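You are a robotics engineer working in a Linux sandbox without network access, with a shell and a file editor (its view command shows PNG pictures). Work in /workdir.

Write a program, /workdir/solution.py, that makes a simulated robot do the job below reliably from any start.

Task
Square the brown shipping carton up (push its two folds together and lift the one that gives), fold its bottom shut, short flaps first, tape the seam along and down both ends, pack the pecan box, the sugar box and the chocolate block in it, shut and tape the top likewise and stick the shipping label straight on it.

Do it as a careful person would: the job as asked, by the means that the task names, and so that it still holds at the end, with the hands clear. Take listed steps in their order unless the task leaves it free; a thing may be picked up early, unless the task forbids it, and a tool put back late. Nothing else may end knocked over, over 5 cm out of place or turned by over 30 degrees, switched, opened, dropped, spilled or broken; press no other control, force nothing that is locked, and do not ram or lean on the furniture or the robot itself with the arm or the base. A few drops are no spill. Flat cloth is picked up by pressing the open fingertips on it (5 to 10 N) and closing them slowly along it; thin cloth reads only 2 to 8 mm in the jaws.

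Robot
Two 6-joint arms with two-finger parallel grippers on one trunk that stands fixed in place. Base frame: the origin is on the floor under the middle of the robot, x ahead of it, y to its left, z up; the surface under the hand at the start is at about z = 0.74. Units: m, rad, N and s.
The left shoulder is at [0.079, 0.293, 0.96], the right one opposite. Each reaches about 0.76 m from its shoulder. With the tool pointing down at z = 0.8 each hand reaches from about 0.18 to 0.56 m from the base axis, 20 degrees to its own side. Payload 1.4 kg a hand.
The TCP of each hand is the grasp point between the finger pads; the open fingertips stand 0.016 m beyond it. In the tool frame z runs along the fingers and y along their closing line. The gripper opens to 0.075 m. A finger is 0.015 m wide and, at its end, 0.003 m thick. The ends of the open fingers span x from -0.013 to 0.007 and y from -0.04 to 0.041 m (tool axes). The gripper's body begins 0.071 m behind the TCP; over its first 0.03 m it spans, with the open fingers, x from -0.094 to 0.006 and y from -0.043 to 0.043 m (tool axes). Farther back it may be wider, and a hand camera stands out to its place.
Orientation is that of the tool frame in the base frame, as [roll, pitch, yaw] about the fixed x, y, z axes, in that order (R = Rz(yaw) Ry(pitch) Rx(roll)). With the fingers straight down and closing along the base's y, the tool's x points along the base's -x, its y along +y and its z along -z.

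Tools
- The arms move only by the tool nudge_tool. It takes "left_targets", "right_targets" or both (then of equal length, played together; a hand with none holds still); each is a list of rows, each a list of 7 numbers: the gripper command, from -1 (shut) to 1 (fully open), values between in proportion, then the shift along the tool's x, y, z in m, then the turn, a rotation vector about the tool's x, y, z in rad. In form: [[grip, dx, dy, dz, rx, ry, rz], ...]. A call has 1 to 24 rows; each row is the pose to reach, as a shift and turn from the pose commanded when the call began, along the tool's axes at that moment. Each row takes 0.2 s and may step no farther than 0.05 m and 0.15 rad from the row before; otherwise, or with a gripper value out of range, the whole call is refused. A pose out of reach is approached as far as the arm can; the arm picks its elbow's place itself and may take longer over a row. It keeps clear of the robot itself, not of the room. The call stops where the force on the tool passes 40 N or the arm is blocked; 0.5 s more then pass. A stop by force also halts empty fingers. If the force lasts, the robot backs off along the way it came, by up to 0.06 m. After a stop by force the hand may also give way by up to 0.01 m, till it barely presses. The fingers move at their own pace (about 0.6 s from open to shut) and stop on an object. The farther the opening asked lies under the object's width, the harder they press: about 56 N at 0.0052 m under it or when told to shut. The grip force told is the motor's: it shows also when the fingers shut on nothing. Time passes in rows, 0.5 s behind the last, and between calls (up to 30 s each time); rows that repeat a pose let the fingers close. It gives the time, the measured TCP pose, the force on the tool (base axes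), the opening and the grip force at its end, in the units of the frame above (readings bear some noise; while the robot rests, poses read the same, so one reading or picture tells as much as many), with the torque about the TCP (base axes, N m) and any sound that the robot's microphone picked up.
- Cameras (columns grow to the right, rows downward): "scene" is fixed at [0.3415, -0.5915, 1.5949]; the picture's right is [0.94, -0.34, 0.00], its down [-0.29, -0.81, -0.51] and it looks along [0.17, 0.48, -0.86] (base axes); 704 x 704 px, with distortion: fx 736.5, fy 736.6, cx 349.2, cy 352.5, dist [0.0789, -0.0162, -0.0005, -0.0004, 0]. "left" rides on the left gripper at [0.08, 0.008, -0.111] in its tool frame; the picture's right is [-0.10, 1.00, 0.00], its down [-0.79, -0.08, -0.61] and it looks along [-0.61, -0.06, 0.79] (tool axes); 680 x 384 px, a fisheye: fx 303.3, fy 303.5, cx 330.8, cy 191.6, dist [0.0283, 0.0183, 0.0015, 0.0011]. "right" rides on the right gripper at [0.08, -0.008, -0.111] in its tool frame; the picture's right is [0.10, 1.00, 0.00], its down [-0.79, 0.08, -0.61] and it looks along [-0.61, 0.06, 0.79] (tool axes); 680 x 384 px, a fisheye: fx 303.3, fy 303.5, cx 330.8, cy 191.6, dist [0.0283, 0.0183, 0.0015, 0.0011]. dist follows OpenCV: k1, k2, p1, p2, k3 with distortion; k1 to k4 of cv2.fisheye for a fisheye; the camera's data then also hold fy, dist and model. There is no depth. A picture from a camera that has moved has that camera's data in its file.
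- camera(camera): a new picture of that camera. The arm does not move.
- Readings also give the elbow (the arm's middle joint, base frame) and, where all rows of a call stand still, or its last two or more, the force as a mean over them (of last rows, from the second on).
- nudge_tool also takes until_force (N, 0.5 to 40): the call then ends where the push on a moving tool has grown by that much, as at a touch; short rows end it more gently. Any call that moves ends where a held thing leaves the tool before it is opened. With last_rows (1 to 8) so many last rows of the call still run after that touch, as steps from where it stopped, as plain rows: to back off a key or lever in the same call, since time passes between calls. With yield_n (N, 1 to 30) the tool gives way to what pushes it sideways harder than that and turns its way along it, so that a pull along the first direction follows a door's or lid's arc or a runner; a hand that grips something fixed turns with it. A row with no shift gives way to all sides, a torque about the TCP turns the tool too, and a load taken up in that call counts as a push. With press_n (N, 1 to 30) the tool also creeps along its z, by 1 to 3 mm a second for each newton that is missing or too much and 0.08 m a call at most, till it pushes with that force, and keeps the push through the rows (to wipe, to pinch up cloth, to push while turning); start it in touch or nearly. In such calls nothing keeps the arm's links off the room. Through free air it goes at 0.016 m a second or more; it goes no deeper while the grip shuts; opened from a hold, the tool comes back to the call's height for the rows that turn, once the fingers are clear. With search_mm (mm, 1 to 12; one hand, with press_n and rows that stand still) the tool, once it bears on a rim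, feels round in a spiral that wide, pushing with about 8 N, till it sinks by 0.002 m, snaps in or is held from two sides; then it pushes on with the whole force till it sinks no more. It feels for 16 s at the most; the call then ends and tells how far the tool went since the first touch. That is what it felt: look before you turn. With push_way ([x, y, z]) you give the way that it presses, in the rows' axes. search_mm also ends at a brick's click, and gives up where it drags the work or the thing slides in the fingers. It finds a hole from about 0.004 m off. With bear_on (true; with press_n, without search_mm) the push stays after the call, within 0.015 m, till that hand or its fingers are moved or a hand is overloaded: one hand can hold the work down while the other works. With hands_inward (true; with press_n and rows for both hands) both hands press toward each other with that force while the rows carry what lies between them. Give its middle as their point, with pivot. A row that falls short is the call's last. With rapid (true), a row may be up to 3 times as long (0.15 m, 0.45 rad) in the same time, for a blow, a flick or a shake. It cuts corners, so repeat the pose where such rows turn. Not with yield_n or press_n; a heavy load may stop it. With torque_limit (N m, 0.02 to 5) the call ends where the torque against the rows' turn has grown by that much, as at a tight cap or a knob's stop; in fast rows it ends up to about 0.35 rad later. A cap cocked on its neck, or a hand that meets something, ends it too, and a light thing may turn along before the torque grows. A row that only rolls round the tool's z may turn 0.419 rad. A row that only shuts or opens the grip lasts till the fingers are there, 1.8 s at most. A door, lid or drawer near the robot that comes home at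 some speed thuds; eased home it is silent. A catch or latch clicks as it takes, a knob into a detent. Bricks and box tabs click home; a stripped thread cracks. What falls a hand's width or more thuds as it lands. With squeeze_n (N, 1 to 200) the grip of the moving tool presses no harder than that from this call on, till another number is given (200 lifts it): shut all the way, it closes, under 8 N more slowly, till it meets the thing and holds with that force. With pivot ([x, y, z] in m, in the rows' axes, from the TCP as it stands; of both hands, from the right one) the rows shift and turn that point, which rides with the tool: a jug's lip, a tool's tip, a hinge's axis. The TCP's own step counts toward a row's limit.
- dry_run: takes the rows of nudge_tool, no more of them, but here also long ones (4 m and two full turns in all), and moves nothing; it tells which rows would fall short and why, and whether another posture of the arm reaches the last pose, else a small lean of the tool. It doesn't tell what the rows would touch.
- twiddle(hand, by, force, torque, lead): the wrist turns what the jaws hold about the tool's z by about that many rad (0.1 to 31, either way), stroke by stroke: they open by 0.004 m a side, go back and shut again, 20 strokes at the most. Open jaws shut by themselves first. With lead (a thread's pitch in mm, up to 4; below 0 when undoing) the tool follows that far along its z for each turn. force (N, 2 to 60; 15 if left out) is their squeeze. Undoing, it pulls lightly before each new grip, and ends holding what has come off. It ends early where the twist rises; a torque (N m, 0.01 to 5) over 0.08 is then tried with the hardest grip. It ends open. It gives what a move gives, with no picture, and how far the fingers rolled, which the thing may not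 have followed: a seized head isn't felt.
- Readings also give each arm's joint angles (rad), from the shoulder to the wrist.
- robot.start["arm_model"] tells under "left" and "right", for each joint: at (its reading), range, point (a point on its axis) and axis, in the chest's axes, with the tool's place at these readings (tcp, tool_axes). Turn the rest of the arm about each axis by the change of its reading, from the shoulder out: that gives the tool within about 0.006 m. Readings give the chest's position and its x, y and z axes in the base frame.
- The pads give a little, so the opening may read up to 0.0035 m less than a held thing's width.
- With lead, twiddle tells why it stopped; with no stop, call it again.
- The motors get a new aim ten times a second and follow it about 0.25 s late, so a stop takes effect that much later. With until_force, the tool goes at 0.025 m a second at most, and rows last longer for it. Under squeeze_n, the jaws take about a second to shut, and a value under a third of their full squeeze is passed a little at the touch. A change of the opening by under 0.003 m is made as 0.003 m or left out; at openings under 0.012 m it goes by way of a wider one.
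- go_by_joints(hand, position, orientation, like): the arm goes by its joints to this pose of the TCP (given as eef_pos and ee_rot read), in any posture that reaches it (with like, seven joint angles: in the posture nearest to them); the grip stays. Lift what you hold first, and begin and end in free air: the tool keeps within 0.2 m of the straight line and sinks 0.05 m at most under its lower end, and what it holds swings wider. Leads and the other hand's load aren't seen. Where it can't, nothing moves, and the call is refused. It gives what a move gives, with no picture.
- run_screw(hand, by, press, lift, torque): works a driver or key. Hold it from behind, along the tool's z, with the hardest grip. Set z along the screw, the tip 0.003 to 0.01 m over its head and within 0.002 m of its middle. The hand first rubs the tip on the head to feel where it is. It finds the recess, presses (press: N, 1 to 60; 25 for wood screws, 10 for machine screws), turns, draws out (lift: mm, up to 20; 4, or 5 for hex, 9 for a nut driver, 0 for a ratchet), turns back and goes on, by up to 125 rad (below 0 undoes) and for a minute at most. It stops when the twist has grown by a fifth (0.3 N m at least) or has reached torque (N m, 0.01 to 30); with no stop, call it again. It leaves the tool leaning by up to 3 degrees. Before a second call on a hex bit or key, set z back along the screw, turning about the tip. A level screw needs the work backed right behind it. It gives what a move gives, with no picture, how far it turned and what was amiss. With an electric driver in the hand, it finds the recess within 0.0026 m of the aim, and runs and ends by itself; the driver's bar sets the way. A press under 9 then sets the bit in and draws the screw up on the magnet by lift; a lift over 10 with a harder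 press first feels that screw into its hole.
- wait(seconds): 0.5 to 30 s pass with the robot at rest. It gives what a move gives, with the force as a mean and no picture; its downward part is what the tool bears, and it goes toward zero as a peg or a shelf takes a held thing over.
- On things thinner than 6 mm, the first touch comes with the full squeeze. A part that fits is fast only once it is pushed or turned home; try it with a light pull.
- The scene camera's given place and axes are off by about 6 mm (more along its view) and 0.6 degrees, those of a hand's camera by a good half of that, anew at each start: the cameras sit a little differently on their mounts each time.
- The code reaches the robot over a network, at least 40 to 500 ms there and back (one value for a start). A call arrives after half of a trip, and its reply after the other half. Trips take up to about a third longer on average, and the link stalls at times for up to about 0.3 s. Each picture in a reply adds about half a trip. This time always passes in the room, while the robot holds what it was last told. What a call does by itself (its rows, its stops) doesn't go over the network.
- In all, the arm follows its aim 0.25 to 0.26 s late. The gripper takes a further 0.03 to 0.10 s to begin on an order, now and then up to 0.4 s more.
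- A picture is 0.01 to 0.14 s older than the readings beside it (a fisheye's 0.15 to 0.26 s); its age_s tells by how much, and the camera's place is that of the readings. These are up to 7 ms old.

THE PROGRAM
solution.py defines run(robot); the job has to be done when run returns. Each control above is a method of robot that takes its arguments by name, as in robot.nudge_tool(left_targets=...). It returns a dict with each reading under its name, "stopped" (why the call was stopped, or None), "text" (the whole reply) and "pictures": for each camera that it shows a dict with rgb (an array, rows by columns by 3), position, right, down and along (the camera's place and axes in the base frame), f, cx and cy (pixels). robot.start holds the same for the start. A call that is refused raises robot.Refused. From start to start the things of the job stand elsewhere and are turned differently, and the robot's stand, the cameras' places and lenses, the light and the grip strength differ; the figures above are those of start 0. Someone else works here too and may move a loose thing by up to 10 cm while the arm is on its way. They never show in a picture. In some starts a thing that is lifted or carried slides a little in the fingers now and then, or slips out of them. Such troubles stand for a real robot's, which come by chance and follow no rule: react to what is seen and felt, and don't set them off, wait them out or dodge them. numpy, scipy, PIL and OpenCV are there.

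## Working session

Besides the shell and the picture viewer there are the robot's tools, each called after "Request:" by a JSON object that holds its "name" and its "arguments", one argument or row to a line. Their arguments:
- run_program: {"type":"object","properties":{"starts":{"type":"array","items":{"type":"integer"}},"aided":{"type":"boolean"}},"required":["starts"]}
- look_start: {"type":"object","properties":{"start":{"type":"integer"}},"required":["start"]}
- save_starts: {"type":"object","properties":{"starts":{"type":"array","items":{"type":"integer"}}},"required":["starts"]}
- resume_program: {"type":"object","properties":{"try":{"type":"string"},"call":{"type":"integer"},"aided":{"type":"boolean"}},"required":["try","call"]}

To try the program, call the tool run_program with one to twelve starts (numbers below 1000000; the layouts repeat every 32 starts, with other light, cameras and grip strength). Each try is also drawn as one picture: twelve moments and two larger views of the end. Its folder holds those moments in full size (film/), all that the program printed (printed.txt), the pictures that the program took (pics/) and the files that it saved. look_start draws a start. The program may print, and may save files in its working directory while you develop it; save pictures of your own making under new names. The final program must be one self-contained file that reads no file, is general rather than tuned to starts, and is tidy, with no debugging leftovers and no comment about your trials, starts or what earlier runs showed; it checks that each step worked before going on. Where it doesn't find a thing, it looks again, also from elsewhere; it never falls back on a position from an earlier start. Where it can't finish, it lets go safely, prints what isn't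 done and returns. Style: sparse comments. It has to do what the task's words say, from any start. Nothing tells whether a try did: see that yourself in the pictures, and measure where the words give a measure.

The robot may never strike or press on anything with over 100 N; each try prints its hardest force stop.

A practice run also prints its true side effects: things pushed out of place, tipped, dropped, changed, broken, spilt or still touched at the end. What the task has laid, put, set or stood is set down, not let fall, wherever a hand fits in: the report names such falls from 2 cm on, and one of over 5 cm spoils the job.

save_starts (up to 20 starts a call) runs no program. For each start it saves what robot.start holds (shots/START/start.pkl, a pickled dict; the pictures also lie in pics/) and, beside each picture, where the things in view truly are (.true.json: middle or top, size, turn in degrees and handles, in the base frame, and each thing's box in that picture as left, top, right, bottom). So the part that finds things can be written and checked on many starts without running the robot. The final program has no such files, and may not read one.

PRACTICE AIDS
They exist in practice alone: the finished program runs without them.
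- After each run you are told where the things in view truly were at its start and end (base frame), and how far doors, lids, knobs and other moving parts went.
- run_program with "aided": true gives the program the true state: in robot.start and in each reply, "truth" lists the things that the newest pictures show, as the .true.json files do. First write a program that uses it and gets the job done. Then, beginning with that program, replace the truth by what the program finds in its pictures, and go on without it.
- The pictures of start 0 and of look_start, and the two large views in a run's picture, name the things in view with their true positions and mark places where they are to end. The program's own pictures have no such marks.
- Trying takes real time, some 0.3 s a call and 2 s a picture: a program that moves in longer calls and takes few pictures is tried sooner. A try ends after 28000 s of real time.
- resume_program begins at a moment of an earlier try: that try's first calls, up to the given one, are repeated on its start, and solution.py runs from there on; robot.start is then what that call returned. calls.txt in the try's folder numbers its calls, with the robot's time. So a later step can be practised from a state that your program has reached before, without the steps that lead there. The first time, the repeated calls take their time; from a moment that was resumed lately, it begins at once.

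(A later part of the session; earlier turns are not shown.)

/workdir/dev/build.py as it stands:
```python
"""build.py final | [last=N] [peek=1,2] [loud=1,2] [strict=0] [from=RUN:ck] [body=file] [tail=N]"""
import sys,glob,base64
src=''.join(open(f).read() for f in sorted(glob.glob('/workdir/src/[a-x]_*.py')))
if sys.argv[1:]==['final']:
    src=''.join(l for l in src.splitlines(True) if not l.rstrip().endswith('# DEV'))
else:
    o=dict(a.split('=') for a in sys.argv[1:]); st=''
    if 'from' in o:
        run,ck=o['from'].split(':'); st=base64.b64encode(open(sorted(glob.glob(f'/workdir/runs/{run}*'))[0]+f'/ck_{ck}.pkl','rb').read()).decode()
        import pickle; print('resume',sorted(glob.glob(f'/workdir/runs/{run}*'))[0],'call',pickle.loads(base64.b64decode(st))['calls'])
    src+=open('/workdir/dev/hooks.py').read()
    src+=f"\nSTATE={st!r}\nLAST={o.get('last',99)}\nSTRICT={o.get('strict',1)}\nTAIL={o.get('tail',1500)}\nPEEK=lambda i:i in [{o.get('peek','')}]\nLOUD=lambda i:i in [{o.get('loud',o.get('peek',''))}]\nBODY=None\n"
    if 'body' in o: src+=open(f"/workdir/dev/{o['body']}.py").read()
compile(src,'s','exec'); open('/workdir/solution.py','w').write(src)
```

```bash
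cd /workdir; (python3 dev/sim.py 31 & python3 dev/sim.py 7 last=2; wait) | cut -c1-300; python3 dev/build.py final; python3 -m pyflakes solution.py 2>/dev/null | head; diff /tmp/solution_104.py solution.py; cp -r src /tmp/src_108; cp solution.py /tmp/solution_108.py
```

```text
7 calls 44 rows 342 pics 21 6s 
31 calls 379 rows 2573 pics 139 17s 
870c870
<     def ease(self, h, poses, but=(), width=None):
---
>     def ease(self, h, poses, but=(), width=None, alone=True):
876c876
<         room = self.room(h, but, width, alone=True)
---
>         room = self.room(h, but, width, alone)
1144c1144
< ALONG_FOLDS = 0, -0.03, 0.03
---
> ALONG_FOLDS, TURNS = (0, -0.03, 0.03), (0, -10, 10, 20)
1181,1183c1181,1188
< def slid(place, angle, share=1.0):
<     """The carton slides to the right as it opens, so that it needs no more room than it did flat."""
<     return shifted(place, -share * WIDTH * (1 - cos(np.clip(angle, SLIDING, 90)) / cos(SLIDING)))
---
> def slid(place, angle, first=0.0):
>     """A carton that was nearly flat at first slides to the right as it opens, so that it needs no more room than it did."""
>     return shifted(place, -np.interp(first, [15, 35], [1, 0]) * WIDTH * (1 - cos(np.clip(angle, SLIDING, 90)) / cos(SLIDING)))
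> 
> 
> def laid_out(place, angle):
>     """Where the middle of a carton that has opened by this angle would lie if it were flat, with some play for the left fingers."""
>     return shifted(place, 0.014 + WIDTH / 2 * (cos(angle) - 1))
1302,1303c1307,1311
<     def room_at_folds(self, place):
<         for pose, *steps in ((prise, (2, 0, 0, 0.03, 0.001)), (prise, (2, 0, 0, 0.03, 0.05), (10, 26)), (squeeze, (12, 0, 0.01), (60, 12), (95, 9))):
---
>     def room_at_folds(self, place, first=0.0):
>         """How well the hands keep off things as they square a carton that is flat, or has opened by the angle first."""
>         flat = (prise, (2, 0, 0, 0.03, 0.001)), (prise, (2, 0, 0, 0.03, 0.05), (10, 26)), (squeeze, (12, 0, 0.01), (60, 12), (95, 9))
>         ajar = (squeeze, (first, 0, 0.03, 0.06), (first, 0, 0.03)), (squeeze, (max(first, 60), 12), (95, 9))
>         for pose, *steps in ajar if first else flat:
1305c1313
<                 yield self.ease(h, [pose(h, slid(place, step[0]), *step) for step in steps], ('table', 'flat carton', 'carton'), 0)
---
>                 yield self.ease(h, [pose(h, slid(place, step[0], first), *step) for step in steps], ('table', 'flat carton', 'carton'), 0)
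1323c1331
<         return choose(itertools.product([now, *near(FLAT_PLACE, 0.14, 0.02, (0, -10, 10, -20, 20))], ALONG_FOLDS), cost, worth, 0.012)[0]
---
>         return choose(itertools.product([now, *near(FLAT_PLACE, 0.14, 0.02, TURNS)], ALONG_FOLDS), cost, worth, 0.012)[0]
1341a1350,1372
>     def make_room(self, angle):
>         """Drags the half-open carton by its uppermost flap to where both hands have room at its folds, unless they have."""
>         k = self.carton
>         now, P = k.place, lattice(k.put(vec(0, 0, 0)).plates(), 0.03)
> 
>         def worth(place):
>             yield place[0] - 0.388
>             yield from self.room_at_folds(laid_out(place, angle), angle)
>             yield from (0.012 + self.gap(P, p, 'carton') for p in between(place, now, 4)[:3] if place is not now)
> 
>         def way(s, lean, dip):
>             along = np.interp(angle, [30, 70], [0.05, 0])
>             first = pinch(k, 'far', 0, along, -s * lean, s)[0], pinch(k, 'far', -dip, along, -s * lean, s)[1]
>             return [first, *(pinch(k.put(p), 'far', -dip, along, -s * lean, s) for p in between(now, goal, 4)[1:])]
> 
>         goal = choose([now, *near(FLAT_PLACE - 0.06 * Y, 0.12, 0.02, TURNS)],
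>                       lambda p: 0.03 * norm((p - now) * (1, 1, 0.002)) + 0.012 * (p is not now), worth, 0.014)
>         if goal is not now:
>             options = [(0.002 * abs(lean - 35) + 0.004 * dip, h, way(s, lean, dip))
>                        for (h, s), lean, dip in itertools.product(SIDE.items(), (20, 35, 50, 65), (15, 25, 35, 45)) if dip + angle > 45]
>             with self.handling(k.put(goal), k, skew=8):
>                 self.lug(*self.best_grasp(options, alone=False), opening=min(0.05, WIDTH * sin(angle)))
> 
1345,1346c1376,1378
<         spare = norm(self.tip('left') - self.tip('right')) - norm(np.subtract(*folds(steps[-1][1])))
<         if spare < -0.04 and steps[-1][1] < SLIDING:
---
>         angles = steps[-1][1], max(steps[-1][1], deg(np.arcsin(np.clip((self.tip('right')[2] - TABLE + 0.008) / WIDTH, 0, 1))))
>         spare, by_height = (norm(self.tip('left') - self.tip('right')) - norm(np.subtract(*folds(angle))) for angle in angles)
>         if by_height < -0.04 and angles[0] < SLIDING:
1380c1412
<         flat, angle = angle < 8.5, max(angle, 12)
---
>         flat = angle < 8.5
1389,1391c1421,1426
<         place, share = shifted(self.carton.place, 0.014 + WIDTH / 2 * (cos(90 + self.carton.skew) - 1)), np.interp(angle, [15, 35], [1, 0])
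<         outcomes = [self.carton._replace(skew=float(a - 90)).put(shifted(slid(place, a + 30, share), WIDTH / 2 * (1 - cos(a)))) for a in (90, 65, 40, 10)]
<         place = shifted(place, 0, choose(ALONG_FOLDS, lambda a: 0.05 * abs(a), lambda a: self.room_at_folds(shifted(place, 0, a)), 0.012))
---
>         else:
>             self.make_room(max(angle, 12))
>         place, angle = laid_out(self.carton.place, 90 + self.carton.skew), max(90 + self.carton.skew, 12)
>         outcomes = [self.carton._replace(skew=float(a - 90)).put(shifted(slid(place, a + 30, angle), WIDTH / 2 * (1 - cos(a)))) for a in (90, 65, 40, 10)]
>         along = choose(ALONG_FOLDS, lambda a: 0.05 * abs(a), lambda a: self.room_at_folds(shifted(place, 0, a), 0 if flat else angle), 0.012)
>         place = shifted(place, 0, along)
1400c1435
<                 steps = [(slid(place, a, share), a, min(force, 3 + 2.5 * (a - angle))) for a, force in SQUEEZE if max(low, angle) < a < high]
---
>                 steps = [(slid(place, a, angle), a, min(force, 3 + 2.5 * (a - angle))) for a, force in SQUEEZE if max(low, angle) < a < high]
1407c1442
<     def lug(self, h, poses):
---
>     def lug(self, h, poses, opening=0.05):
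1409c1444
<         self.approach((h, back(poses[0], 0.055), 0.05))
---
>         self.approach((h, back(poses[0], 0.055), opening))
1415c1450
<         self.withdraw(h, 0.06, 0.05)
---
>         self.withdraw(h, 0.06, opening)
1417c1452
<     def best_grasp(self, options):
---
>     def best_grasp(self, options, alone=True):
1423c1458
<                       lambda o: [self.ease(o[1], whole(o[2]), ('carton', 'table'), 0.03)], 0.005)[1:]
---
>                       lambda o: [self.ease(o[1], whole(o[2]), ('carton', 'table'), 0.03, alone)], 0.005)[1:]
```

Request:
{"name": "run_program", "arguments": {
  "starts": [128,144,135,139,142,143,152,153,155,156,157,159]
}}

```text
start 128: the program ran to its end; ended at 1051 s after 639 calls; force stops 0; side effects: none; picture: runs/108_start128/film.png
truly, at the start (base frame, m): brown shipping carton middle [0.506, -0.044, 0.742], turned -66.0 degrees; pecan box middle [0.476, 0.215, 0.762], turned -82.0 degrees; brown shipping carton inside top [0.461, -0.064, 0.823], turned -66.0 degrees; sugar box middle [0.34, -0.37, 0.762], turned -104.0 degrees; chocolate block middle [0.361, 0.226, 0.753], turned -29.0 degrees; shipping label middle [0.593, 0.241, 0.815], turned -57.0 degrees; brown shipping carton left bottom flap middle [0.41, -0.054, 0.748], turned to 0.0 degrees (shut 90.0, open 0.0); brown shipping carton front bottom flap middle [0.418, -0.083, 0.742], turned to 0.0 degrees (shut 90.0, open 0.0); brown shipping carton back bottom flap middle [0.483, -0.229, 0.751], turned to 0.0 degrees (shut 90.0, open 0.0); brown shipping carton left wall middle [0.494, -0.016, 0.748], turned to 2.0 degrees (shut 90.0, open 0.0); brown shipping carton back wall middle [0.571, -0.19, 0.751], turned to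 178.0 degrees (shut 90.0, open 0.0); cocoa tartlet shell middle [0.435, 0.826, 0.749], turned -90.0 degrees; loose bottom middle [0.35, 0.852, 0.755], turned -90.0 degrees; brown shipping carton left top flap middle [0.579, 0.021, 0.748], turned to 0.0 degrees (shut 90.0, open 0.0); brown shipping carton front top flap middle [0.594, -0.004, 0.742], turned to 0.0 degrees (shut 90.0, open 0.0); pie weight middle [0.515, 0.845, 0.757], turned -90.0 degrees
truly, at the end (base frame, m): brown shipping carton middle [0.405, -0.053, 0.797], turned 151.0 degrees; shipping label middle [0.422, -0.007, 0.855], turned -119.0 degrees; red tape gun middle [0.546, -0.415, 0.769], turned 0.0 degrees; brown shipping carton back top flap middle [0.459, 0.058, 0.853], turned to 90.0 degrees (shut 90.0, open 0.0); brown shipping carton back wall middle [0.478, 0.094, 0.797], turned to 92.4 degrees (shut 90.0, open 0.0); brown shipping carton front top flap middle [0.424, -0.017, 0.853], turned to 90.1 degrees (shut 90.0, open 0.0); brown shipping carton left top flap middle [0.503, -0.015, 0.849], turned to 90.0 degrees (shut 90.0, open 0.0); label feeder middle [0.615, 0.255, 0.777], turned -57.0 degrees; brown shipping carton left wall middle [0.539, -0.033, 0.797], turned to 87.6 degrees (shut 90.0, open 0.0)
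truly, parts that move: brown shipping carton left bottom flap turns from 90 (shut) to 0 (open) degrees: 0 at the start, 0 to 148.2 on the way, 89.7 at the end; brown shipping carton front bottom flap turns from 90 (shut) to 0 (open) degrees: 0 at the start, -0.8 to 90.4 on the way, 90 at the end; brown shipping carton back bottom flap turns from 90 (shut) to 0 (open) degrees: 0 at the start, -17 to 90.3 on the way, 90 at the end; brown shipping carton left wall turns from 90 (shut) to 0 (open) degrees: 2 at the start, 2 to 134.8 on the way, 87.6 at the end; brown shipping carton back wall turns from 90 (shut) to 0 (open) degrees: 178 at the start, 45.2 to 178 on the way, 92.4 at the end; brown shipping carton left top flap turns from 90 (shut) to 0 (open) degrees: 0 at the start, -1.2 to 148.3 on the way, 90 at the end; brown shipping carton front top flap turns from 90 (shut) to 0 (open) degrees: 0 at the start, -5.6 to 90.3 on the way, 90.1 at the end; brown shipping carton back top flap turns from 90 (shut) to 0 (open) degrees: 0 at the start, -0.9 to 90.3 on the way, 90 at the end
stopped in row 13 (right hand): the held thing left the tool; the commanded pose is now the measured one

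start 144: the program ran to its end; ended at 1004 s after 620 calls; force stops 0; side effects: none; picture: runs/108_start144/film.png
truly, at the start (base frame, m): pecan box middle [0.513, 0.363, 0.762], turned 93.0 degrees; brown shipping carton inside top [0.475, 0.1, 0.823], turned -90.0 degrees; sugar box middle [0.415, -0.25, 0.762], turned -92.0 degrees; chocolate block middle [0.426, 0.354, 0.753], turned 83.0 degrees; shipping label middle [0.618, 0.31, 0.815], turned -90.0 degrees; brown shipping carton back bottom flap middle [0.429, -0.06, 0.751], turned to 0.0 degrees (shut 90.0, open 0.0); brown shipping carton right bottom flap middle [0.433, -0.09, 0.745], turned to -0.0 degrees (shut 90.0, open 0.0); brown shipping carton front bottom flap middle [0.429, 0.1, 0.742], turned to 0.0 degrees (shut 90.0, open 0.0); brown shipping carton left bottom flap middle [0.433, 0.13, 0.748], turned to 0.0 degrees (shut 90.0, open 0.0); brown shipping carton back wall middle [0.525, -0.06, 0.751], turned to 178.0 degrees (shut 90.0, open 0.0); brown shipping carton right wall middle [0.525, -0.09, 0.745], turned to 2.0 degrees (shut 90.0, open 0.0); brown shipping carton left wall middle [0.525, 0.13, 0.748], turned to 2.0 degrees (shut 90.0, open 0.0); label feeder middle [0.644, 0.31, 0.777], turned -90.0 degrees; brown shipping carton back top flap middle [0.621, -0.06, 0.751], turned to 0.0 degrees (shut 90.0, open 0.0); brown shipping carton left top flap middle [0.617, 0.13, 0.748], turned to 0.0 degrees (shut 90.0, open 0.0); brown shipping carton right top flap middle [0.617, -0.09, 0.745], turned to -0.0 degrees (shut 90.0, open 0.0)
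truly, at the end (base frame, m): brown shipping carton middle [0.404, -0.078, 0.797], turned 151.0 degrees; shipping label middle [0.425, -0.042, 0.855], turned -120.0 degrees; brown shipping carton right top flap middle [0.382, 0.028, 0.849], turned to 89.8 degrees (shut 90.0, open 0.0); red tape gun middle [0.589, -0.319, 0.769], turned 10.0 degrees; brown shipping carton right wall middle [0.347, 0.048, 0.797], turned to 90.5 degrees (shut 90.0, open 0.0); brown shipping carton back top flap middle [0.465, 0.029, 0.853], turned to 90.0 degrees (shut 90.0, open 0.0); brown shipping carton back wall middle [0.485, 0.065, 0.797], turned to 89.5 degrees (shut 90.0, open 0.0); brown shipping carton front top flap middle [0.424, -0.042, 0.853], turned to 90.1 degrees (shut 90.0, open 0.0); brown shipping carton left top flap middle [0.507, -0.041, 0.849], turned to 89.8 degrees (shut 90.0, open 0.0); brown shipping carton left wall middle [0.542, -0.061, 0.797], turned to 90.5 degrees (shut 90.0, open 0.0); label feeder middle [0.644, 0.31, 0.777], turned -90.0 degrees
truly, parts that move: brown shipping carton back bottom flap turns from 90 (shut) to 0 (open) degrees: 0 at the start, -18.9 to 90.3 on the way, 90 at the end; brown shipping carton right bottom flap turns from 90 (shut) to 0 (open) degrees: -0 at the start, -0 to 150 on the way, 89.7 at the end; brown shipping carton front bottom flap turns from 90 (shut) to 0 (open) degrees: 0 at the start, -1.5 to 90.4 on the way, 90 at the end; brown shipping carton left bottom flap turns from 90 (shut) to 0 (open) degrees: 0 at the start, 0 to 153.3 on the way, 89.7 at the end; brown shipping carton back wall turns from 90 (shut) to 0 (open) degrees: 178 at the start, 45 to 178 on the way, 89.5 at the end; brown shipping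 carton right wall turns from 90 (shut) to 0 (open) degrees: 2 at the start, 2 to 135 on the way, 90.5 at the end; brown shipping carton left wall turns from 90 (shut) to 0 (open) degrees: 2 at the start, 2 to 135 on the way, 90.5 at the end; brown shipping carton back top flap turns from 90 (shut) to 0 (open) degrees: 0 at the start, 0 to 90.3 on the way, 90 at the end

start 135: the program ran to its end; ended at 1335 s after 663 calls; force stops 0; side effects: none; picture: runs/108_start135/film.png
truly, at the start (base frame, m): brown shipping carton middle [0.475, 0.05, 0.742], turned -90.0 degrees; pecan box middle [0.453, 0.26, 0.762], turned -87.0 degrees; brown shipping carton inside top [0.425, 0.05, 0.823], turned -90.0 degrees; sugar box middle [0.321, -0.37, 0.762], turned -70.0 degrees; chocolate block middle [0.331, 0.239, 0.753], turned -89.0 degrees; shipping label middle [0.568, 0.26, 0.815], turned -90.0 degrees; brown shipping carton back bottom flap middle [0.379, -0.11, 0.751], turned to 0.0 degrees (shut 90.0, open 0.0); brown shipping carton left bottom flap middle [0.383, 0.08, 0.748], turned to 0.0 degrees (shut 90.0, open 0.0); brown shipping carton back wall middle [0.475, -0.11, 0.751], turned to 178.0 degrees (shut 90.0, open 0.0); brown shipping carton front bottom flap middle [0.379, 0.05, 0.742], turned to 0.0 degrees (shut 90.0, open 0.0); brown shipping carton left wall middle [0.475, 0.08, 0.748], turned to 2.0 degrees (shut 90.0, open 0.0); brown shipping carton back top flap middle [0.571, -0.11, 0.751], turned to 0.0 degrees (shut 90.0, open 0.0); label feeder middle [0.594, 0.26, 0.777], turned -90.0 degrees; brown shipping carton left top flap middle [0.567, 0.08, 0.748], turned to 0.0 degrees (shut 90.0, open 0.0);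 brown shipping carton front top flap middle [0.571, 0.05, 0.742], turned to 0.0 degrees (shut 90.0, open 0.0); red tape gun middle [0.539, -0.366, 0.769], turned 10.0 degrees
truly, at the end (base frame, m): brown shipping carton middle [0.425, -0.058, 0.797], turned 155.0 degrees; shipping label middle [0.442, -0.016, 0.855], turned -116.0 degrees; brown shipping carton right top flap middle [0.393, 0.049, 0.849], turned to 89.8 degrees (shut 90.0, open 0.0); red tape gun middle [0.538, -0.365, 0.769], turned 10.0 degrees; brown shipping carton right wall middle [0.356, 0.065, 0.797], turned to 87.7 degrees (shut 90.0, open 0.0); brown shipping carton back top flap middle [0.472, 0.056, 0.853], turned to 89.9 degrees (shut 90.0, open 0.0); brown shipping carton back wall middle [0.489, 0.093, 0.797], turned to 92.3 degrees (shut 90.0, open 0.0); brown shipping carton front top flap middle [0.442, -0.021, 0.853], turned to 90.1 degrees (shut 90.0, open 0.0); label feeder middle [0.594, 0.26, 0.777], turned -90.0 degrees
truly, parts that move: brown shipping carton back bottom flap turns from 90 (shut) to 0 (open) degrees: 0 at the start, -17.2 to 90.3 on the way, 90 at the end; brown shipping carton left bottom flap turns from 90 (shut) to 0 (open) degrees: 0 at the start, 0 to 150.7 on the way, 89.7 at the end; brown shipping carton back wall turns from 90 (shut) to 0 (open) degrees: 178 at the start, 46.1 to 178 on the way, 92.3 at the end; brown shipping carton front bottom flap turns from 90 (shut) to 0 (open) degrees: 0 at the start, -1.5 to 90.3 on the way, 90 at the end; brown shipping carton left wall turns from 90 (shut) to 0 (open) degrees: 2 at the start, 2 to 133.9 on the way, 87.7 at the end; brown shipping carton back top flap turns from 90 (shut) to 0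 (open) degrees: 0 at the start, -0.1 to 90.3 on the way, 89.9 at the end; brown shipping carton left top flap turns from 90 (shut) to 0 (open) degrees: 0 at the start, -1.3 to 143.1 on the way, 89.8 at the end; brown shipping carton front top flap turns from 90 (shut) to 0 (open) degrees: 0 at the start, -3.9 to 90.3 on the way, 90.1 at the end
stopped in row 10 (right hand): the held thing left the tool; the commanded pose is now the measured one

start 139: the program ran to its end; ended at 1289 s after 661 calls; force stops 0; side effects: none; picture: runs/108_start139/film.png
truly, at the start (base frame, m): brown shipping carton middle [0.482, 0.103, 0.742], turned -66.0 degrees; pecan box middle [0.505, 0.355, 0.762], turned -88.0 degrees; brown shipping carton inside top [0.437, 0.083, 0.823], turned -66.0 degrees; sugar box middle [0.373, -0.268, 0.762], turned -101.0 degrees; chocolate block middle [0.41, 0.292, 0.753], turned -95.0 degrees; shipping label middle [0.617, 0.354, 0.815], turned -61.0 degrees; brown shipping carton left bottom flap middle [0.386, 0.092, 0.748], turned to 0.0 degrees (shut 90.0, open 0.0); brown shipping carton front bottom flap middle [0.395, 0.063, 0.742], turned to 0.0 degrees (shut 90.0, open 0.0); brown shipping carton back bottom flap middle [0.461, -0.082, 0.751], turned to 0.0 degrees (shut 90.0, open 0.0); brown shipping carton right bottom flap middle [0.477, -0.108, 0.745], turned to -0.0 degrees (shut 90.0, open 0.0); brown shipping carton left wall middle [0.47, 0.13, 0.748], turned to 2.0 degrees (shut 90.0, open 0.0); brown shipping carton back wall middle [0.548, -0.042, 0.751], turned to 178.0 degrees (shut 90.0, open 0.0); brown shipping carton right wall middle [0.561, -0.07, 0.745], turned to 2.0 degrees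 (shut 90.0, open 0.0); brown shipping carton left top flap middle [0.554, 0.169, 0.748], turned to 0.0 degrees (shut 90.0, open 0.0); brown shipping carton front top flap middle [0.57, 0.143, 0.742], turned to 0.0 degrees (shut 90.0, open 0.0); brown shipping carton back top flap middle [0.636, -0.003, 0.751], turned to 0.0 degrees (shut 90.0, open 0.0)
truly, at the end (base frame, m): brown shipping carton middle [0.422, -0.082, 0.797], turned 151.0 degrees; shipping label middle [0.448, -0.042, 0.855], turned -119.0 degrees; brown shipping carton right top flap middle [0.4, 0.023, 0.849], turned to 89.8 degrees (shut 90.0, open 0.0); red tape gun middle [0.653, -0.35, 0.769], turned 11.0 degrees; brown shipping carton right wall middle [0.365, 0.043, 0.797], turned to 90.4 degrees (shut 90.0, open 0.0); brown shipping carton back top flap middle [0.483, 0.024, 0.853], turned to 89.9 degrees (shut 90.0, open 0.0); brown shipping carton back wall middle [0.503, 0.06, 0.797], turned to 89.6 degrees (shut 90.0, open 0.0); brown shipping carton front top flap middle [0.442, -0.047, 0.853], turned to 90.1 degrees (shut 90.0, open 0.0); brown shipping carton left top flap middle [0.525, -0.045, 0.849], turned to 89.8 degrees (shut 90.0, open 0.0); brown shipping carton front bottom flap middle [0.442, -0.047, 0.742], turned to 90.0 degrees (shut 90.0, open 0.0); brown shipping carton left wall middle [0.56, -0.066, 0.797], turned to 90.4 degrees (shut 90.0, open 0.0); label feeder middle [0.64, 0.367, 0.777], turned -60.0 degrees
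truly, parts that move: brown shipping carton left bottom flap turns from 90 (shut) to 0 (open) degrees: 0 at the start, 0 to 149.6 on the way, 89.7 at the end; brown shipping carton front bottom flap turns from 90 (shut) to 0 (open) degrees: 0 at the start, -0.3 to 90.4 on the way, 90 at the end; brown shipping carton back bottom flap turns from 90 (shut) to 0 (open) degrees: 0 at the start, -15.8 to 90.3 on the way, 90 at the end; brown shipping carton right bottom flap turns from 90 (shut) to 0 (open) degrees: -0 at the start, -0 to 148.4 on the way, 89.7 at the end; brown shipping carton left wall turns from 90 (shut) to 0 (open) degrees: 2 at the start, 2 to 135 on the way, 90.4 at the end; brown shipping carton back wall turns from 90 (shut) to 0 (open) degrees: 178 at the start, 45 to 178 on the way, 89.6 at the end; brown shipping carton right wall turns from 90 (shut) to 0 (open) degrees: 2 at the start, 2 to 135 on the way, 90.4 at the end; brown shipping carton left top flap turns from 90 (shut) to 0 (open) degrees: 0 at the start, -1.7 to 134 on the way, 89.8 at the end
stopped in row 4 (left hand): the held thing left the tool; the commanded pose is now the measured one
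pack the chocolate block: the chocolate block is not to be seen

start 142: the program ran to its end; ended at 1187 s after 683 calls; force stops 0; side effects: none; picture: runs/108_start142/film.png
truly, at the start (base frame, m): brown shipping carton middle [0.334, 0.102, 0.742], turned -71.0 degrees; pecan box middle [0.463, 0.475, 0.762], turned 93.0 degrees; brown shipping carton inside top [0.288, 0.085, 0.823], turned -71.0 degrees; sugar box middle [0.307, -0.247, 0.762], turned -78.0 degrees; chocolate block middle [0.296, 0.389, 0.753], turned -139.0 degrees; shipping label middle [0.535, 0.335, 0.815], turned -92.0 degrees; brown shipping carton back bottom flap middle [0.297, -0.081, 0.751], turned to 0.0 degrees (shut 90.0, open 0.0); brown shipping carton front bottom flap middle [0.243, 0.07, 0.742], turned to 0.0 degrees (shut 90.0, open 0.0); brown shipping carton left bottom flap middle [0.237, 0.1, 0.748], turned to 0.0 degrees (shut 90.0, open 0.0); brown shipping carton back wall middle [0.387, -0.049, 0.751], turned to 178.0 degrees (shut 90.0, open 0.0); brown shipping carton left wall middle [0.324, 0.13, 0.748], turned to 2.0 degrees (shut 90.0, open 0.0); brown shipping carton back top flap middle [0.478, -0.017, 0.751], turned to 0.0 degrees (shut 90.0, open 0.0); brown shipping carton front top flap middle [0.425, 0.134, 0.742], turned to 0.0 degrees (shut 90.0, open 0.0); brown shipping carton left top flap middle [0.412, 0.161, 0.748], turned to 0.0 degrees (shut 90.0, open 0.0); red tape gun middle [0.498, -0.215, 0.769], turned 15.0 degrees; label feeder middle [0.561, 0.334, 0.777], turned -92.0 degrees
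truly, at the end (base frame, m): brown shipping carton middle [0.412, -0.077, 0.797], turned 152.0 degrees; shipping label middle [0.432, -0.038, 0.855], turned -118.0 degrees; red tape gun middle [0.496, -0.215, 0.769], turned 15.0 degrees; brown shipping carton right top flap middle [0.385, 0.032, 0.849], turned to 89.8 degrees (shut 90.0, open 0.0); brown shipping carton front top flap middle [0.431, -0.041, 0.853], turned to 90.1 degrees (shut 90.0, open 0.0); brown shipping carton right wall middle [0.349, 0.05, 0.797], turned to 87.6 degrees (shut 90.0, open 0.0); brown shipping carton back top flap middle [0.464, 0.035, 0.853], turned to 90.0 degrees (shut 90.0, open 0.0); brown shipping carton back wall middle [0.483, 0.071, 0.797], turned to 92.4 degrees (shut 90.0, open 0.0); brown shipping carton left wall middle [0.546, -0.055, 0.797], turned to 87.6 degrees (shut 90.0, open 0.0); brown shipping carton front bottom flap middle [0.431, -0.041, 0.742], turned to 90.0 degrees (shut 90.0, open 0.0); label feeder middle [0.561, 0.334, 0.777], turned -92.0 degrees
truly, parts that move: brown shipping carton back bottom flap turns from 90 (shut) to 0 (open) degrees: 0 at the start, -18.7 to 90.3 on the way, 90 at the end; brown shipping carton front bottom flap turns from 90 (shut) to 0 (open) degrees: 0 at the start, -0.5 to 90.3 on the way, 90 at the end; brown shipping carton left bottom flap turns from 90 (shut) to 0 (open) degrees: 0 at the start, 0 to 149.6 on the way, 89.7 at the end; brown shipping carton back wall turns from 90 (shut) to 0 (open) degrees: 178 at the start, 45 to 178 on the way, 92.4 at the end; brown shipping carton left wall turns from 90 (shut) to 0 (open) degrees: 2 at the start, 2 to 135 on the way, 87.6 at the end; brown shipping carton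 back top flap turns from 90 (shut) to 0 (open) degrees: 0 at the start, -1.2 to 90.3 on the way, 90 at the end; brown shipping carton front top flap turns from 90 (shut) to 0 (open) degrees: 0 at the start, -3 to 90.4 on the way, 90.1 at the end; brown shipping carton left top flap turns from 90 (shut) to 0 (open) degrees: 0 at the start, -1.5 to 152.4 on the way, 92.6 at the end
stopped in row 6 (right hand): the held thing left the tool; the commanded pose is now the measured one

start 143: the program ran to its end; ended at 1034 s after 622 calls; force stops 0; side effects: none; picture: runs/108_start143/film.png
truly, at the start (base frame, m): brown shipping carton middle [0.38, 0.074, 0.742], turned -86.0 degrees; pecan box middle [0.454, 0.279, 0.762], turned -51.0 degrees; brown shipping carton inside top [0.331, 0.071, 0.823], turned -86.0 degrees; sugar box middle [0.4, -0.287, 0.762], turned -85.0 degrees; chocolate block middle [0.333, 0.275, 0.753], turned -116.0 degrees; shipping label middle [0.611, 0.236, 0.815], turned -118.0 degrees; brown shipping carton back bottom flap middle [0.294, -0.091, 0.751], turned to 0.0 degrees (shut 90.0, open 0.0); brown shipping carton back wall middle [0.39, -0.085, 0.751], turned to 178.0 degrees (shut 90.0, open 0.0); brown shipping carton left wall middle [0.378, 0.104, 0.748], turned to 2.0 degrees (shut 90.0, open 0.0); brown shipping carton left bottom flap middle [0.286, 0.098, 0.748], turned to 0.0 degrees (shut 90.0, open 0.0); brown shipping carton back top flap middle [0.487, -0.079, 0.751], turned to 0.0 degrees (shut 90.0, open 0.0); brown shipping carton front bottom flap middle [0.284, 0.068, 0.742], turned to 0.0 degrees (shut 90.0, open 0.0); brown shipping carton left top flap middle [0.47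, 0.11, 0.748], turned to 0.0 degrees (shut 90.0, open 0.0); brown shipping carton front top flap middle [0.476, 0.08, 0.742], turned to 0.0 degrees (shut 90.0, open 0.0); label feeder middle [0.634, 0.224, 0.777], turned -118.0 degrees; red tape gun middle [0.494, -0.42, 0.769], turned 1.0 degrees
truly, at the end (base frame, m): brown shipping carton middle [0.413, -0.079, 0.797], turned 152.0 degrees; shipping label middle [0.431, -0.039, 0.855], turned -118.0 degrees; brown shipping carton right top flap middle [0.385, 0.029, 0.849], turned to 89.8 degrees (shut 90.0, open 0.0); red tape gun middle [0.49, -0.416, 0.769], turned 2.0 degrees; brown shipping carton right wall middle [0.349, 0.047, 0.797], turned to 87.6 degrees (shut 90.0, open 0.0); brown shipping carton back top flap middle [0.464, 0.033, 0.853], turned to 90.0 degrees (shut 90.0, open 0.0); brown shipping carton back wall middle [0.483, 0.069, 0.797], turned to 92.4 degrees (shut 90.0, open 0.0); brown shipping carton front top flap middle [0.432, -0.043, 0.853], turned to 90.1 degrees (shut 90.0, open 0.0); label feeder middle [0.634, 0.224, 0.777], turned -118.0 degrees; brown shipping carton left wall middle [0.547, -0.057, 0.797], turned to 87.6 degrees (shut 90.0, open 0.0)
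truly, parts that move: brown shipping carton back bottom flap turns from 90 (shut) to 0 (open) degrees: 0 at the start, -10.9 to 90.3 on the way, 90 at the end; brown shipping carton back wall turns from 90 (shut) to 0 (open) degrees: 178 at the start, 45 to 178 on the way, 92.4 at the end; brown shipping carton left wall turns from 90 (shut) to 0 (open) degrees: 2 at the start, 2 to 135 on the way, 87.6 at the end; brown shipping carton left bottom flap turns from 90 (shut) to 0 (open) degrees: 0 at the start, 0 to 149.1 on the way, 89.7 at the end; brown shipping carton back top flap turns from 90 (shut) to 0 (open) degrees: 0 at the start, -1.3 to 90.3 on the way, 90 at the end; brown shipping carton front bottom flap turns from 90 (shut) to 0 (open) degrees: 0 at the start, -0.5 to 90.4 on the way, 90 at the end; brown shipping carton left top flap turns from 90 (shut) to 0 (open) degrees: 0 at the start, -1.3 to 146.4 on the way, 89.8 at the end; brown shipping carton front top flap turns from 90 (shut) to 0 (open) degrees: 0 at the start, -2.3 to 90.3 on the way, 90.1 at the end

start 152: the program ran to its end; ended at 1401 s after 726 calls; force stops 1, the hardest at 40 N; side effects: none; picture: runs/108_start152/film.png
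truly, at the start (base frame, m): pecan box middle [0.461, 0.353, 0.762], turned -92.0 degrees; brown shipping carton inside top [0.392, 0.101, 0.823], turned -94.0 degrees; sugar box middle [0.363, -0.224, 0.762], turned -94.0 degrees; chocolate block middle [0.367, 0.281, 0.753], turned -109.0 degrees; shipping label middle [0.598, 0.36, 0.815], turned -128.0 degrees; brown shipping carton back bottom flap middle [0.334, -0.055, 0.751], turned to 0.0 degrees (shut 90.0, open 0.0); brown shipping carton right bottom flap middle [0.336, -0.085, 0.745], turned to -0.0 degrees (shut 90.0, open 0.0); brown shipping carton back wall middle [0.43, -0.062, 0.751], turned to 178.0 degrees (shut 90.0, open 0.0); brown shipping carton front bottom flap middle [0.346, 0.104, 0.742], turned to 0.0 degrees (shut 90.0, open 0.0); brown shipping carton right wall middle [0.428, -0.092, 0.745], turned to 2.0 degrees (shut 90.0, open 0.0); brown shipping carton left bottom flap middle [0.352, 0.134, 0.748], turned to 0.0 degrees (shut 90.0, open 0.0); brown shipping carton left wall middle [0.444, 0.128, 0.748], turned to 2.0 degrees (shut 90.0, open 0.0); brown shipping carton back top flap middle [0.526, -0.069, 0.751], turned to 0.0 degrees (shut 90.0, open 0.0); brown shipping carton right top flap middle [0.52, -0.099, 0.745], turned to -0.0 degrees (shut 90.0, open 0.0); brown shipping carton left top flap middle [0.536, 0.121, 0.748], turned to 0.0 degrees (shut 90.0, open 0.0); brown shipping carton front top flap middle [0.538, 0.09, 0.742], turned to 0.0 degrees (shut 90.0, open 0.0)
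truly, at the end (base frame, m): brown shipping carton middle [0.428, -0.076, 0.797], turned 154.0 degrees; shipping label middle [0.449, -0.037, 0.855], turned -117.0 degrees; red tape gun middle [0.56, -0.337, 0.769], turned 5.0 degrees; brown shipping carton right top flap middle [0.398, 0.031, 0.849], turned to 89.8 degrees (shut 90.0, open 0.0); brown shipping carton right wall middle [0.361, 0.048, 0.797], turned to 87.8 degrees (shut 90.0, open 0.0); brown shipping carton back top flap middle [0.477, 0.037, 0.853], turned to 90.0 degrees (shut 90.0, open 0.0); brown shipping carton back wall middle [0.495, 0.073, 0.797], turned to 92.2 degrees (shut 90.0, open 0.0); brown shipping carton front top flap middle [0.446, -0.04, 0.853], turned to 90.1 degrees (shut 90.0, open 0.0); brown shipping carton back bottom flap middle [0.477, 0.037, 0.742], turned to 90.0 degrees (shut 90.0, open 0.0); brown shipping carton left top flap middle [0.525, -0.034, 0.849], turned to 89.8 degrees (shut 90.0, open 0.0); label feeder middle [0.618, 0.344, 0.777], turned -128.0 degrees; brown shipping carton left wall middle [0.562, -0.051, 0.797], turned to 87.8 degrees (shut 90.0, open 0.0)
truly, parts that move: brown shipping carton back bottom flap turns from 90 (shut) to 0 (open) degrees: 0 at the start, -19.7 to 90.3 on the way, 90 at the end; brown shipping carton right bottom flap turns from 90 (shut) to 0 (open) degrees: -0 at the start, -0 to 141.9 on the way, 89.7 at the end; brown shipping carton back wall turns from 90 (shut) to 0 (open) degrees: 178 at the start, 45 to 178 on the way, 92.2 at the end; brown shipping carton front bottom flap turns from 90 (shut) to 0 (open) degrees: 0 at the start, -1.5 to 90.4 on the way, 90 at the end; brown shipping carton right wall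 turns from 90 (shut) to 0 (open) degrees: 2 at the start, 2 to 135 on the way, 87.8 at the end; brown shipping carton left bottom flap turns from 90 (shut) to 0 (open) degrees: 0 at the start, 0 to 149.5 on the way, 89.7 at the end; brown shipping carton left wall turns from 90 (shut) to 0 (open) degrees: 2 at the start, 2 to 135 on the way, 87.8 at the end; brown shipping carton back top flap turns from 90 (shut) to 0 (open) degrees: 0 at the start, 0 to 90.3 on the way, 90 at the end
square the carton up: the carton is not square
stopped in row 6 (right hand): the force on the tool passed its limit at 40 N (the readings are from after the stop); the commanded pose is now the measured one
square the carton up: the carton is not square
no flap came between the fingers
stand it bottom up: the carton still lies on its side

start 153: the program ran to its end; ended at 1018 s after 597 calls; force stops 0; side effects: none; picture: runs/108_start153/film.png
truly, at the start (base frame, m): brown shipping carton middle [0.411, -0.031, 0.742], turned -107.0 degrees; pecan box middle [0.397, 0.236, 0.762], turned -96.0 degrees; brown shipping carton inside top [0.364, -0.016, 0.823], turned -107.0 degrees; sugar box middle [0.367, -0.37, 0.762], turned -89.0 degrees; chocolate block middle [0.309, 0.239, 0.753], turned -110.0 degrees; shipping label middle [0.501, 0.203, 0.815], turned -92.0 degrees; label feeder middle [0.527, 0.203, 0.777], turned -92.0 degrees; brown shipping carton back bottom flap middle [0.271, -0.155, 0.751], turned to 0.0 degrees (shut 90.0, open 0.0); brown shipping carton left bottom flap middle [0.332, 0.025, 0.748], turned to 0.0 degrees (shut 90.0, open 0.0); brown shipping carton right bottom flap middle [0.266, -0.185, 0.745], turned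 to -0.0 degrees (shut 90.0, open 0.0); brown shipping carton front bottom flap middle [0.319, -0.002, 0.742], turned to 0.0 degrees (shut 90.0, open 0.0); brown shipping carton back wall middle [0.363, -0.184, 0.751], turned to 178.0 degrees (shut 90.0, open 0.0); brown shipping carton left wall middle [0.42, -0.002, 0.748], turned to 2.0 degrees (shut 90.0, open 0.0); brown shipping carton right wall middle [0.354, -0.212, 0.745], turned to 2.0 degrees (shut 90.0, open 0.0); brown shipping carton back top flap middle [0.455, -0.212, 0.751], turned to 0.0 degrees (shut 90.0, open 0.0); brown shipping carton left top flap middle [0.509, -0.03, 0.748], turned to 0.0 degrees (shut 90.0, open 0.0)
truly, at the end (base frame, m): brown shipping carton middle [0.41, -0.093, 0.797], turned 153.0 degrees; shipping label middle [0.431, -0.052, 0.855], turned -117.0 degrees; brown shipping carton right top flap middle [0.382, 0.015, 0.849], turned to 89.8 degrees (shut 90.0, open 0.0); red tape gun middle [0.592, -0.415, 0.769], turned 1.0 degrees; brown shipping carton right wall middle [0.345, 0.032, 0.797], turned to 87.6 degrees (shut 90.0, open 0.0); brown shipping carton back top flap middle [0.46, 0.019, 0.853], turned to 90.0 degrees (shut 90.0, open 0.0); brown shipping carton back wall middle [0.478, 0.056, 0.797], turned to 92.4 degrees (shut 90.0, open 0.0); label feeder middle [0.527, 0.203, 0.777], turned -92.0 degrees; brown shipping carton front top flap middle [0.429, -0.057, 0.853], turned to 90.1 degrees (shut 90.0, open 0.0); brown shipping carton left top flap middle [0.507, -0.052, 0.849], turned to 90.5 degrees (shut 90.0, open 0.0); brown shipping carton front bottom flap middle [0.429, -0.057, 0.742], turned to 90.0 degrees (shut 90.0, open 0.0); brown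 shipping carton left wall middle [0.544, -0.069, 0.797], turned to 87.6 degrees (shut 90.0, open 0.0)
truly, parts that move: brown shipping carton back bottom flap turns from 90 (shut) to 0 (open) degrees: 0 at the start, -18.8 to 90.3 on the way, 90.1 at the end; brown shipping carton left bottom flap turns from 90 (shut) to 0 (open) degrees: 0 at the start, 0 to 149.2 on the way, 89.7 at the end; brown shipping carton right bottom flap turns from 90 (shut) to 0 (open) degrees: -0 at the start, -0 to 151.9 on the way, 89.7 at the end; brown shipping carton front bottom flap turns from 90 (shut) to 0 (open) degrees: 0 at the start, -0.4 to 90.5 on the way, 90 at the end; brown shipping carton back wall turns from 90 (shut) to 0 (open) degrees: 178 at the start, 45 to 178 on the way, 92.4 at the end; brown shipping carton left wall turns from 90 (shut) to 0 (open) degrees: 2 at the start, 2 to 135 on the way, 87.6 at the end; brown shipping carton right wall turns from 90 (shut) to 0 (open) degrees: 2 at the start, 2 to 135 on the way, 87.6 at the end; brown shipping carton back top flap turns from 90 (shut) to 0 (open) degrees: 0 at the start, -1.1 to 90.3 on the way, 90 at the end

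start 155: the program ran to its end; ended at 1313 s after 656 calls; force stops 0; side effects: none; picture: runs/108_start155/film.png
truly, at the start (base frame, m): brown shipping carton middle [0.425, 0.1, 0.742], turned -90.0 degrees; pecan box middle [0.436, 0.316, 0.762], turned 87.0 degrees; brown shipping carton inside top [0.375, 0.1, 0.823], turned -90.0 degrees; sugar box middle [0.275, -0.273, 0.762], turned 75.0 degrees; chocolate block middle [0.29, 0.36, 0.753], turned -92.0 degrees; shipping label middle [0.518, 0.31, 0.815], turned -90.0 degrees; brown shipping carton back bottom flap middle [0.329, -0.06, 0.751], turned to 0.0 degrees (shut 90.0, open 0.0); brown shipping carton front bottom flap middle [0.329, 0.1, 0.742], turned to 0.0 degrees (shut 90.0, open 0.0); brown shipping carton back wall middle [0.425, -0.06, 0.751], turned to 178.0 degrees (shut 90.0, open 0.0); brown shipping carton left bottom flap middle [0.333, 0.13, 0.748], turned to 0.0 degrees (shut 90.0, open 0.0); brown shipping carton left wall middle [0.425, 0.13, 0.748], turned to 2.0 degrees (shut 90.0, open 0.0); label feeder middle [0.544, 0.31, 0.777], turned -90.0 degrees; brown shipping carton back top flap middle [0.521, -0.06, 0.751], turned to 0.0 degrees (shut 90.0, open 0.0); brown shipping carton left top flap middle [0.517, 0.13, 0.748], turned to 0.0 degrees (shut 90.0, open 0.0); brown shipping carton front top flap middle [0.521, 0.1, 0.742], turned to 0.0 degrees (shut 90.0, open 0.0); red tape gun middle [0.489, -0.316, 0.769], turned 10.0 degrees
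truly, at the end (base frame, m): brown shipping carton middle [0.417, -0.071, 0.797], turned 154.0 degrees; shipping label middle [0.43, -0.031, 0.855], turned -116.0 degrees; red tape gun middle [0.493, -0.314, 0.769], turned 10.0 degrees; brown shipping carton right top flap middle [0.386, 0.037, 0.849], turned to 89.8 degrees (shut 90.0, open 0.0); brown shipping carton right wall middle [0.349, 0.053, 0.797], turned to 87.6 degrees (shut 90.0, open 0.0); brown shipping carton back top flap middle [0.464, 0.043, 0.853], turned to 90.0 degrees (shut 90.0, open 0.0); brown shipping carton back wall middle [0.482, 0.08, 0.797], turned to 92.4 degrees (shut 90.0, open 0.0); brown shipping carton front top flap middle [0.435, -0.034, 0.853], turned to 90.1 degrees (shut 90.0, open 0.0); label feeder middle [0.544, 0.31, 0.777], turned -90.0 degrees; brown shipping carton back bottom flap middle [0.464, 0.043, 0.742], turned to 90.0 degrees (shut 90.0, open 0.0); brown shipping carton left top flap middle [0.513, -0.028, 0.849], turned to 89.8 degrees (shut 90.0, open 0.0); brown shipping carton left wall middle [0.55, -0.044, 0.797], turned to 87.6 degrees (shut 90.0, open 0.0)
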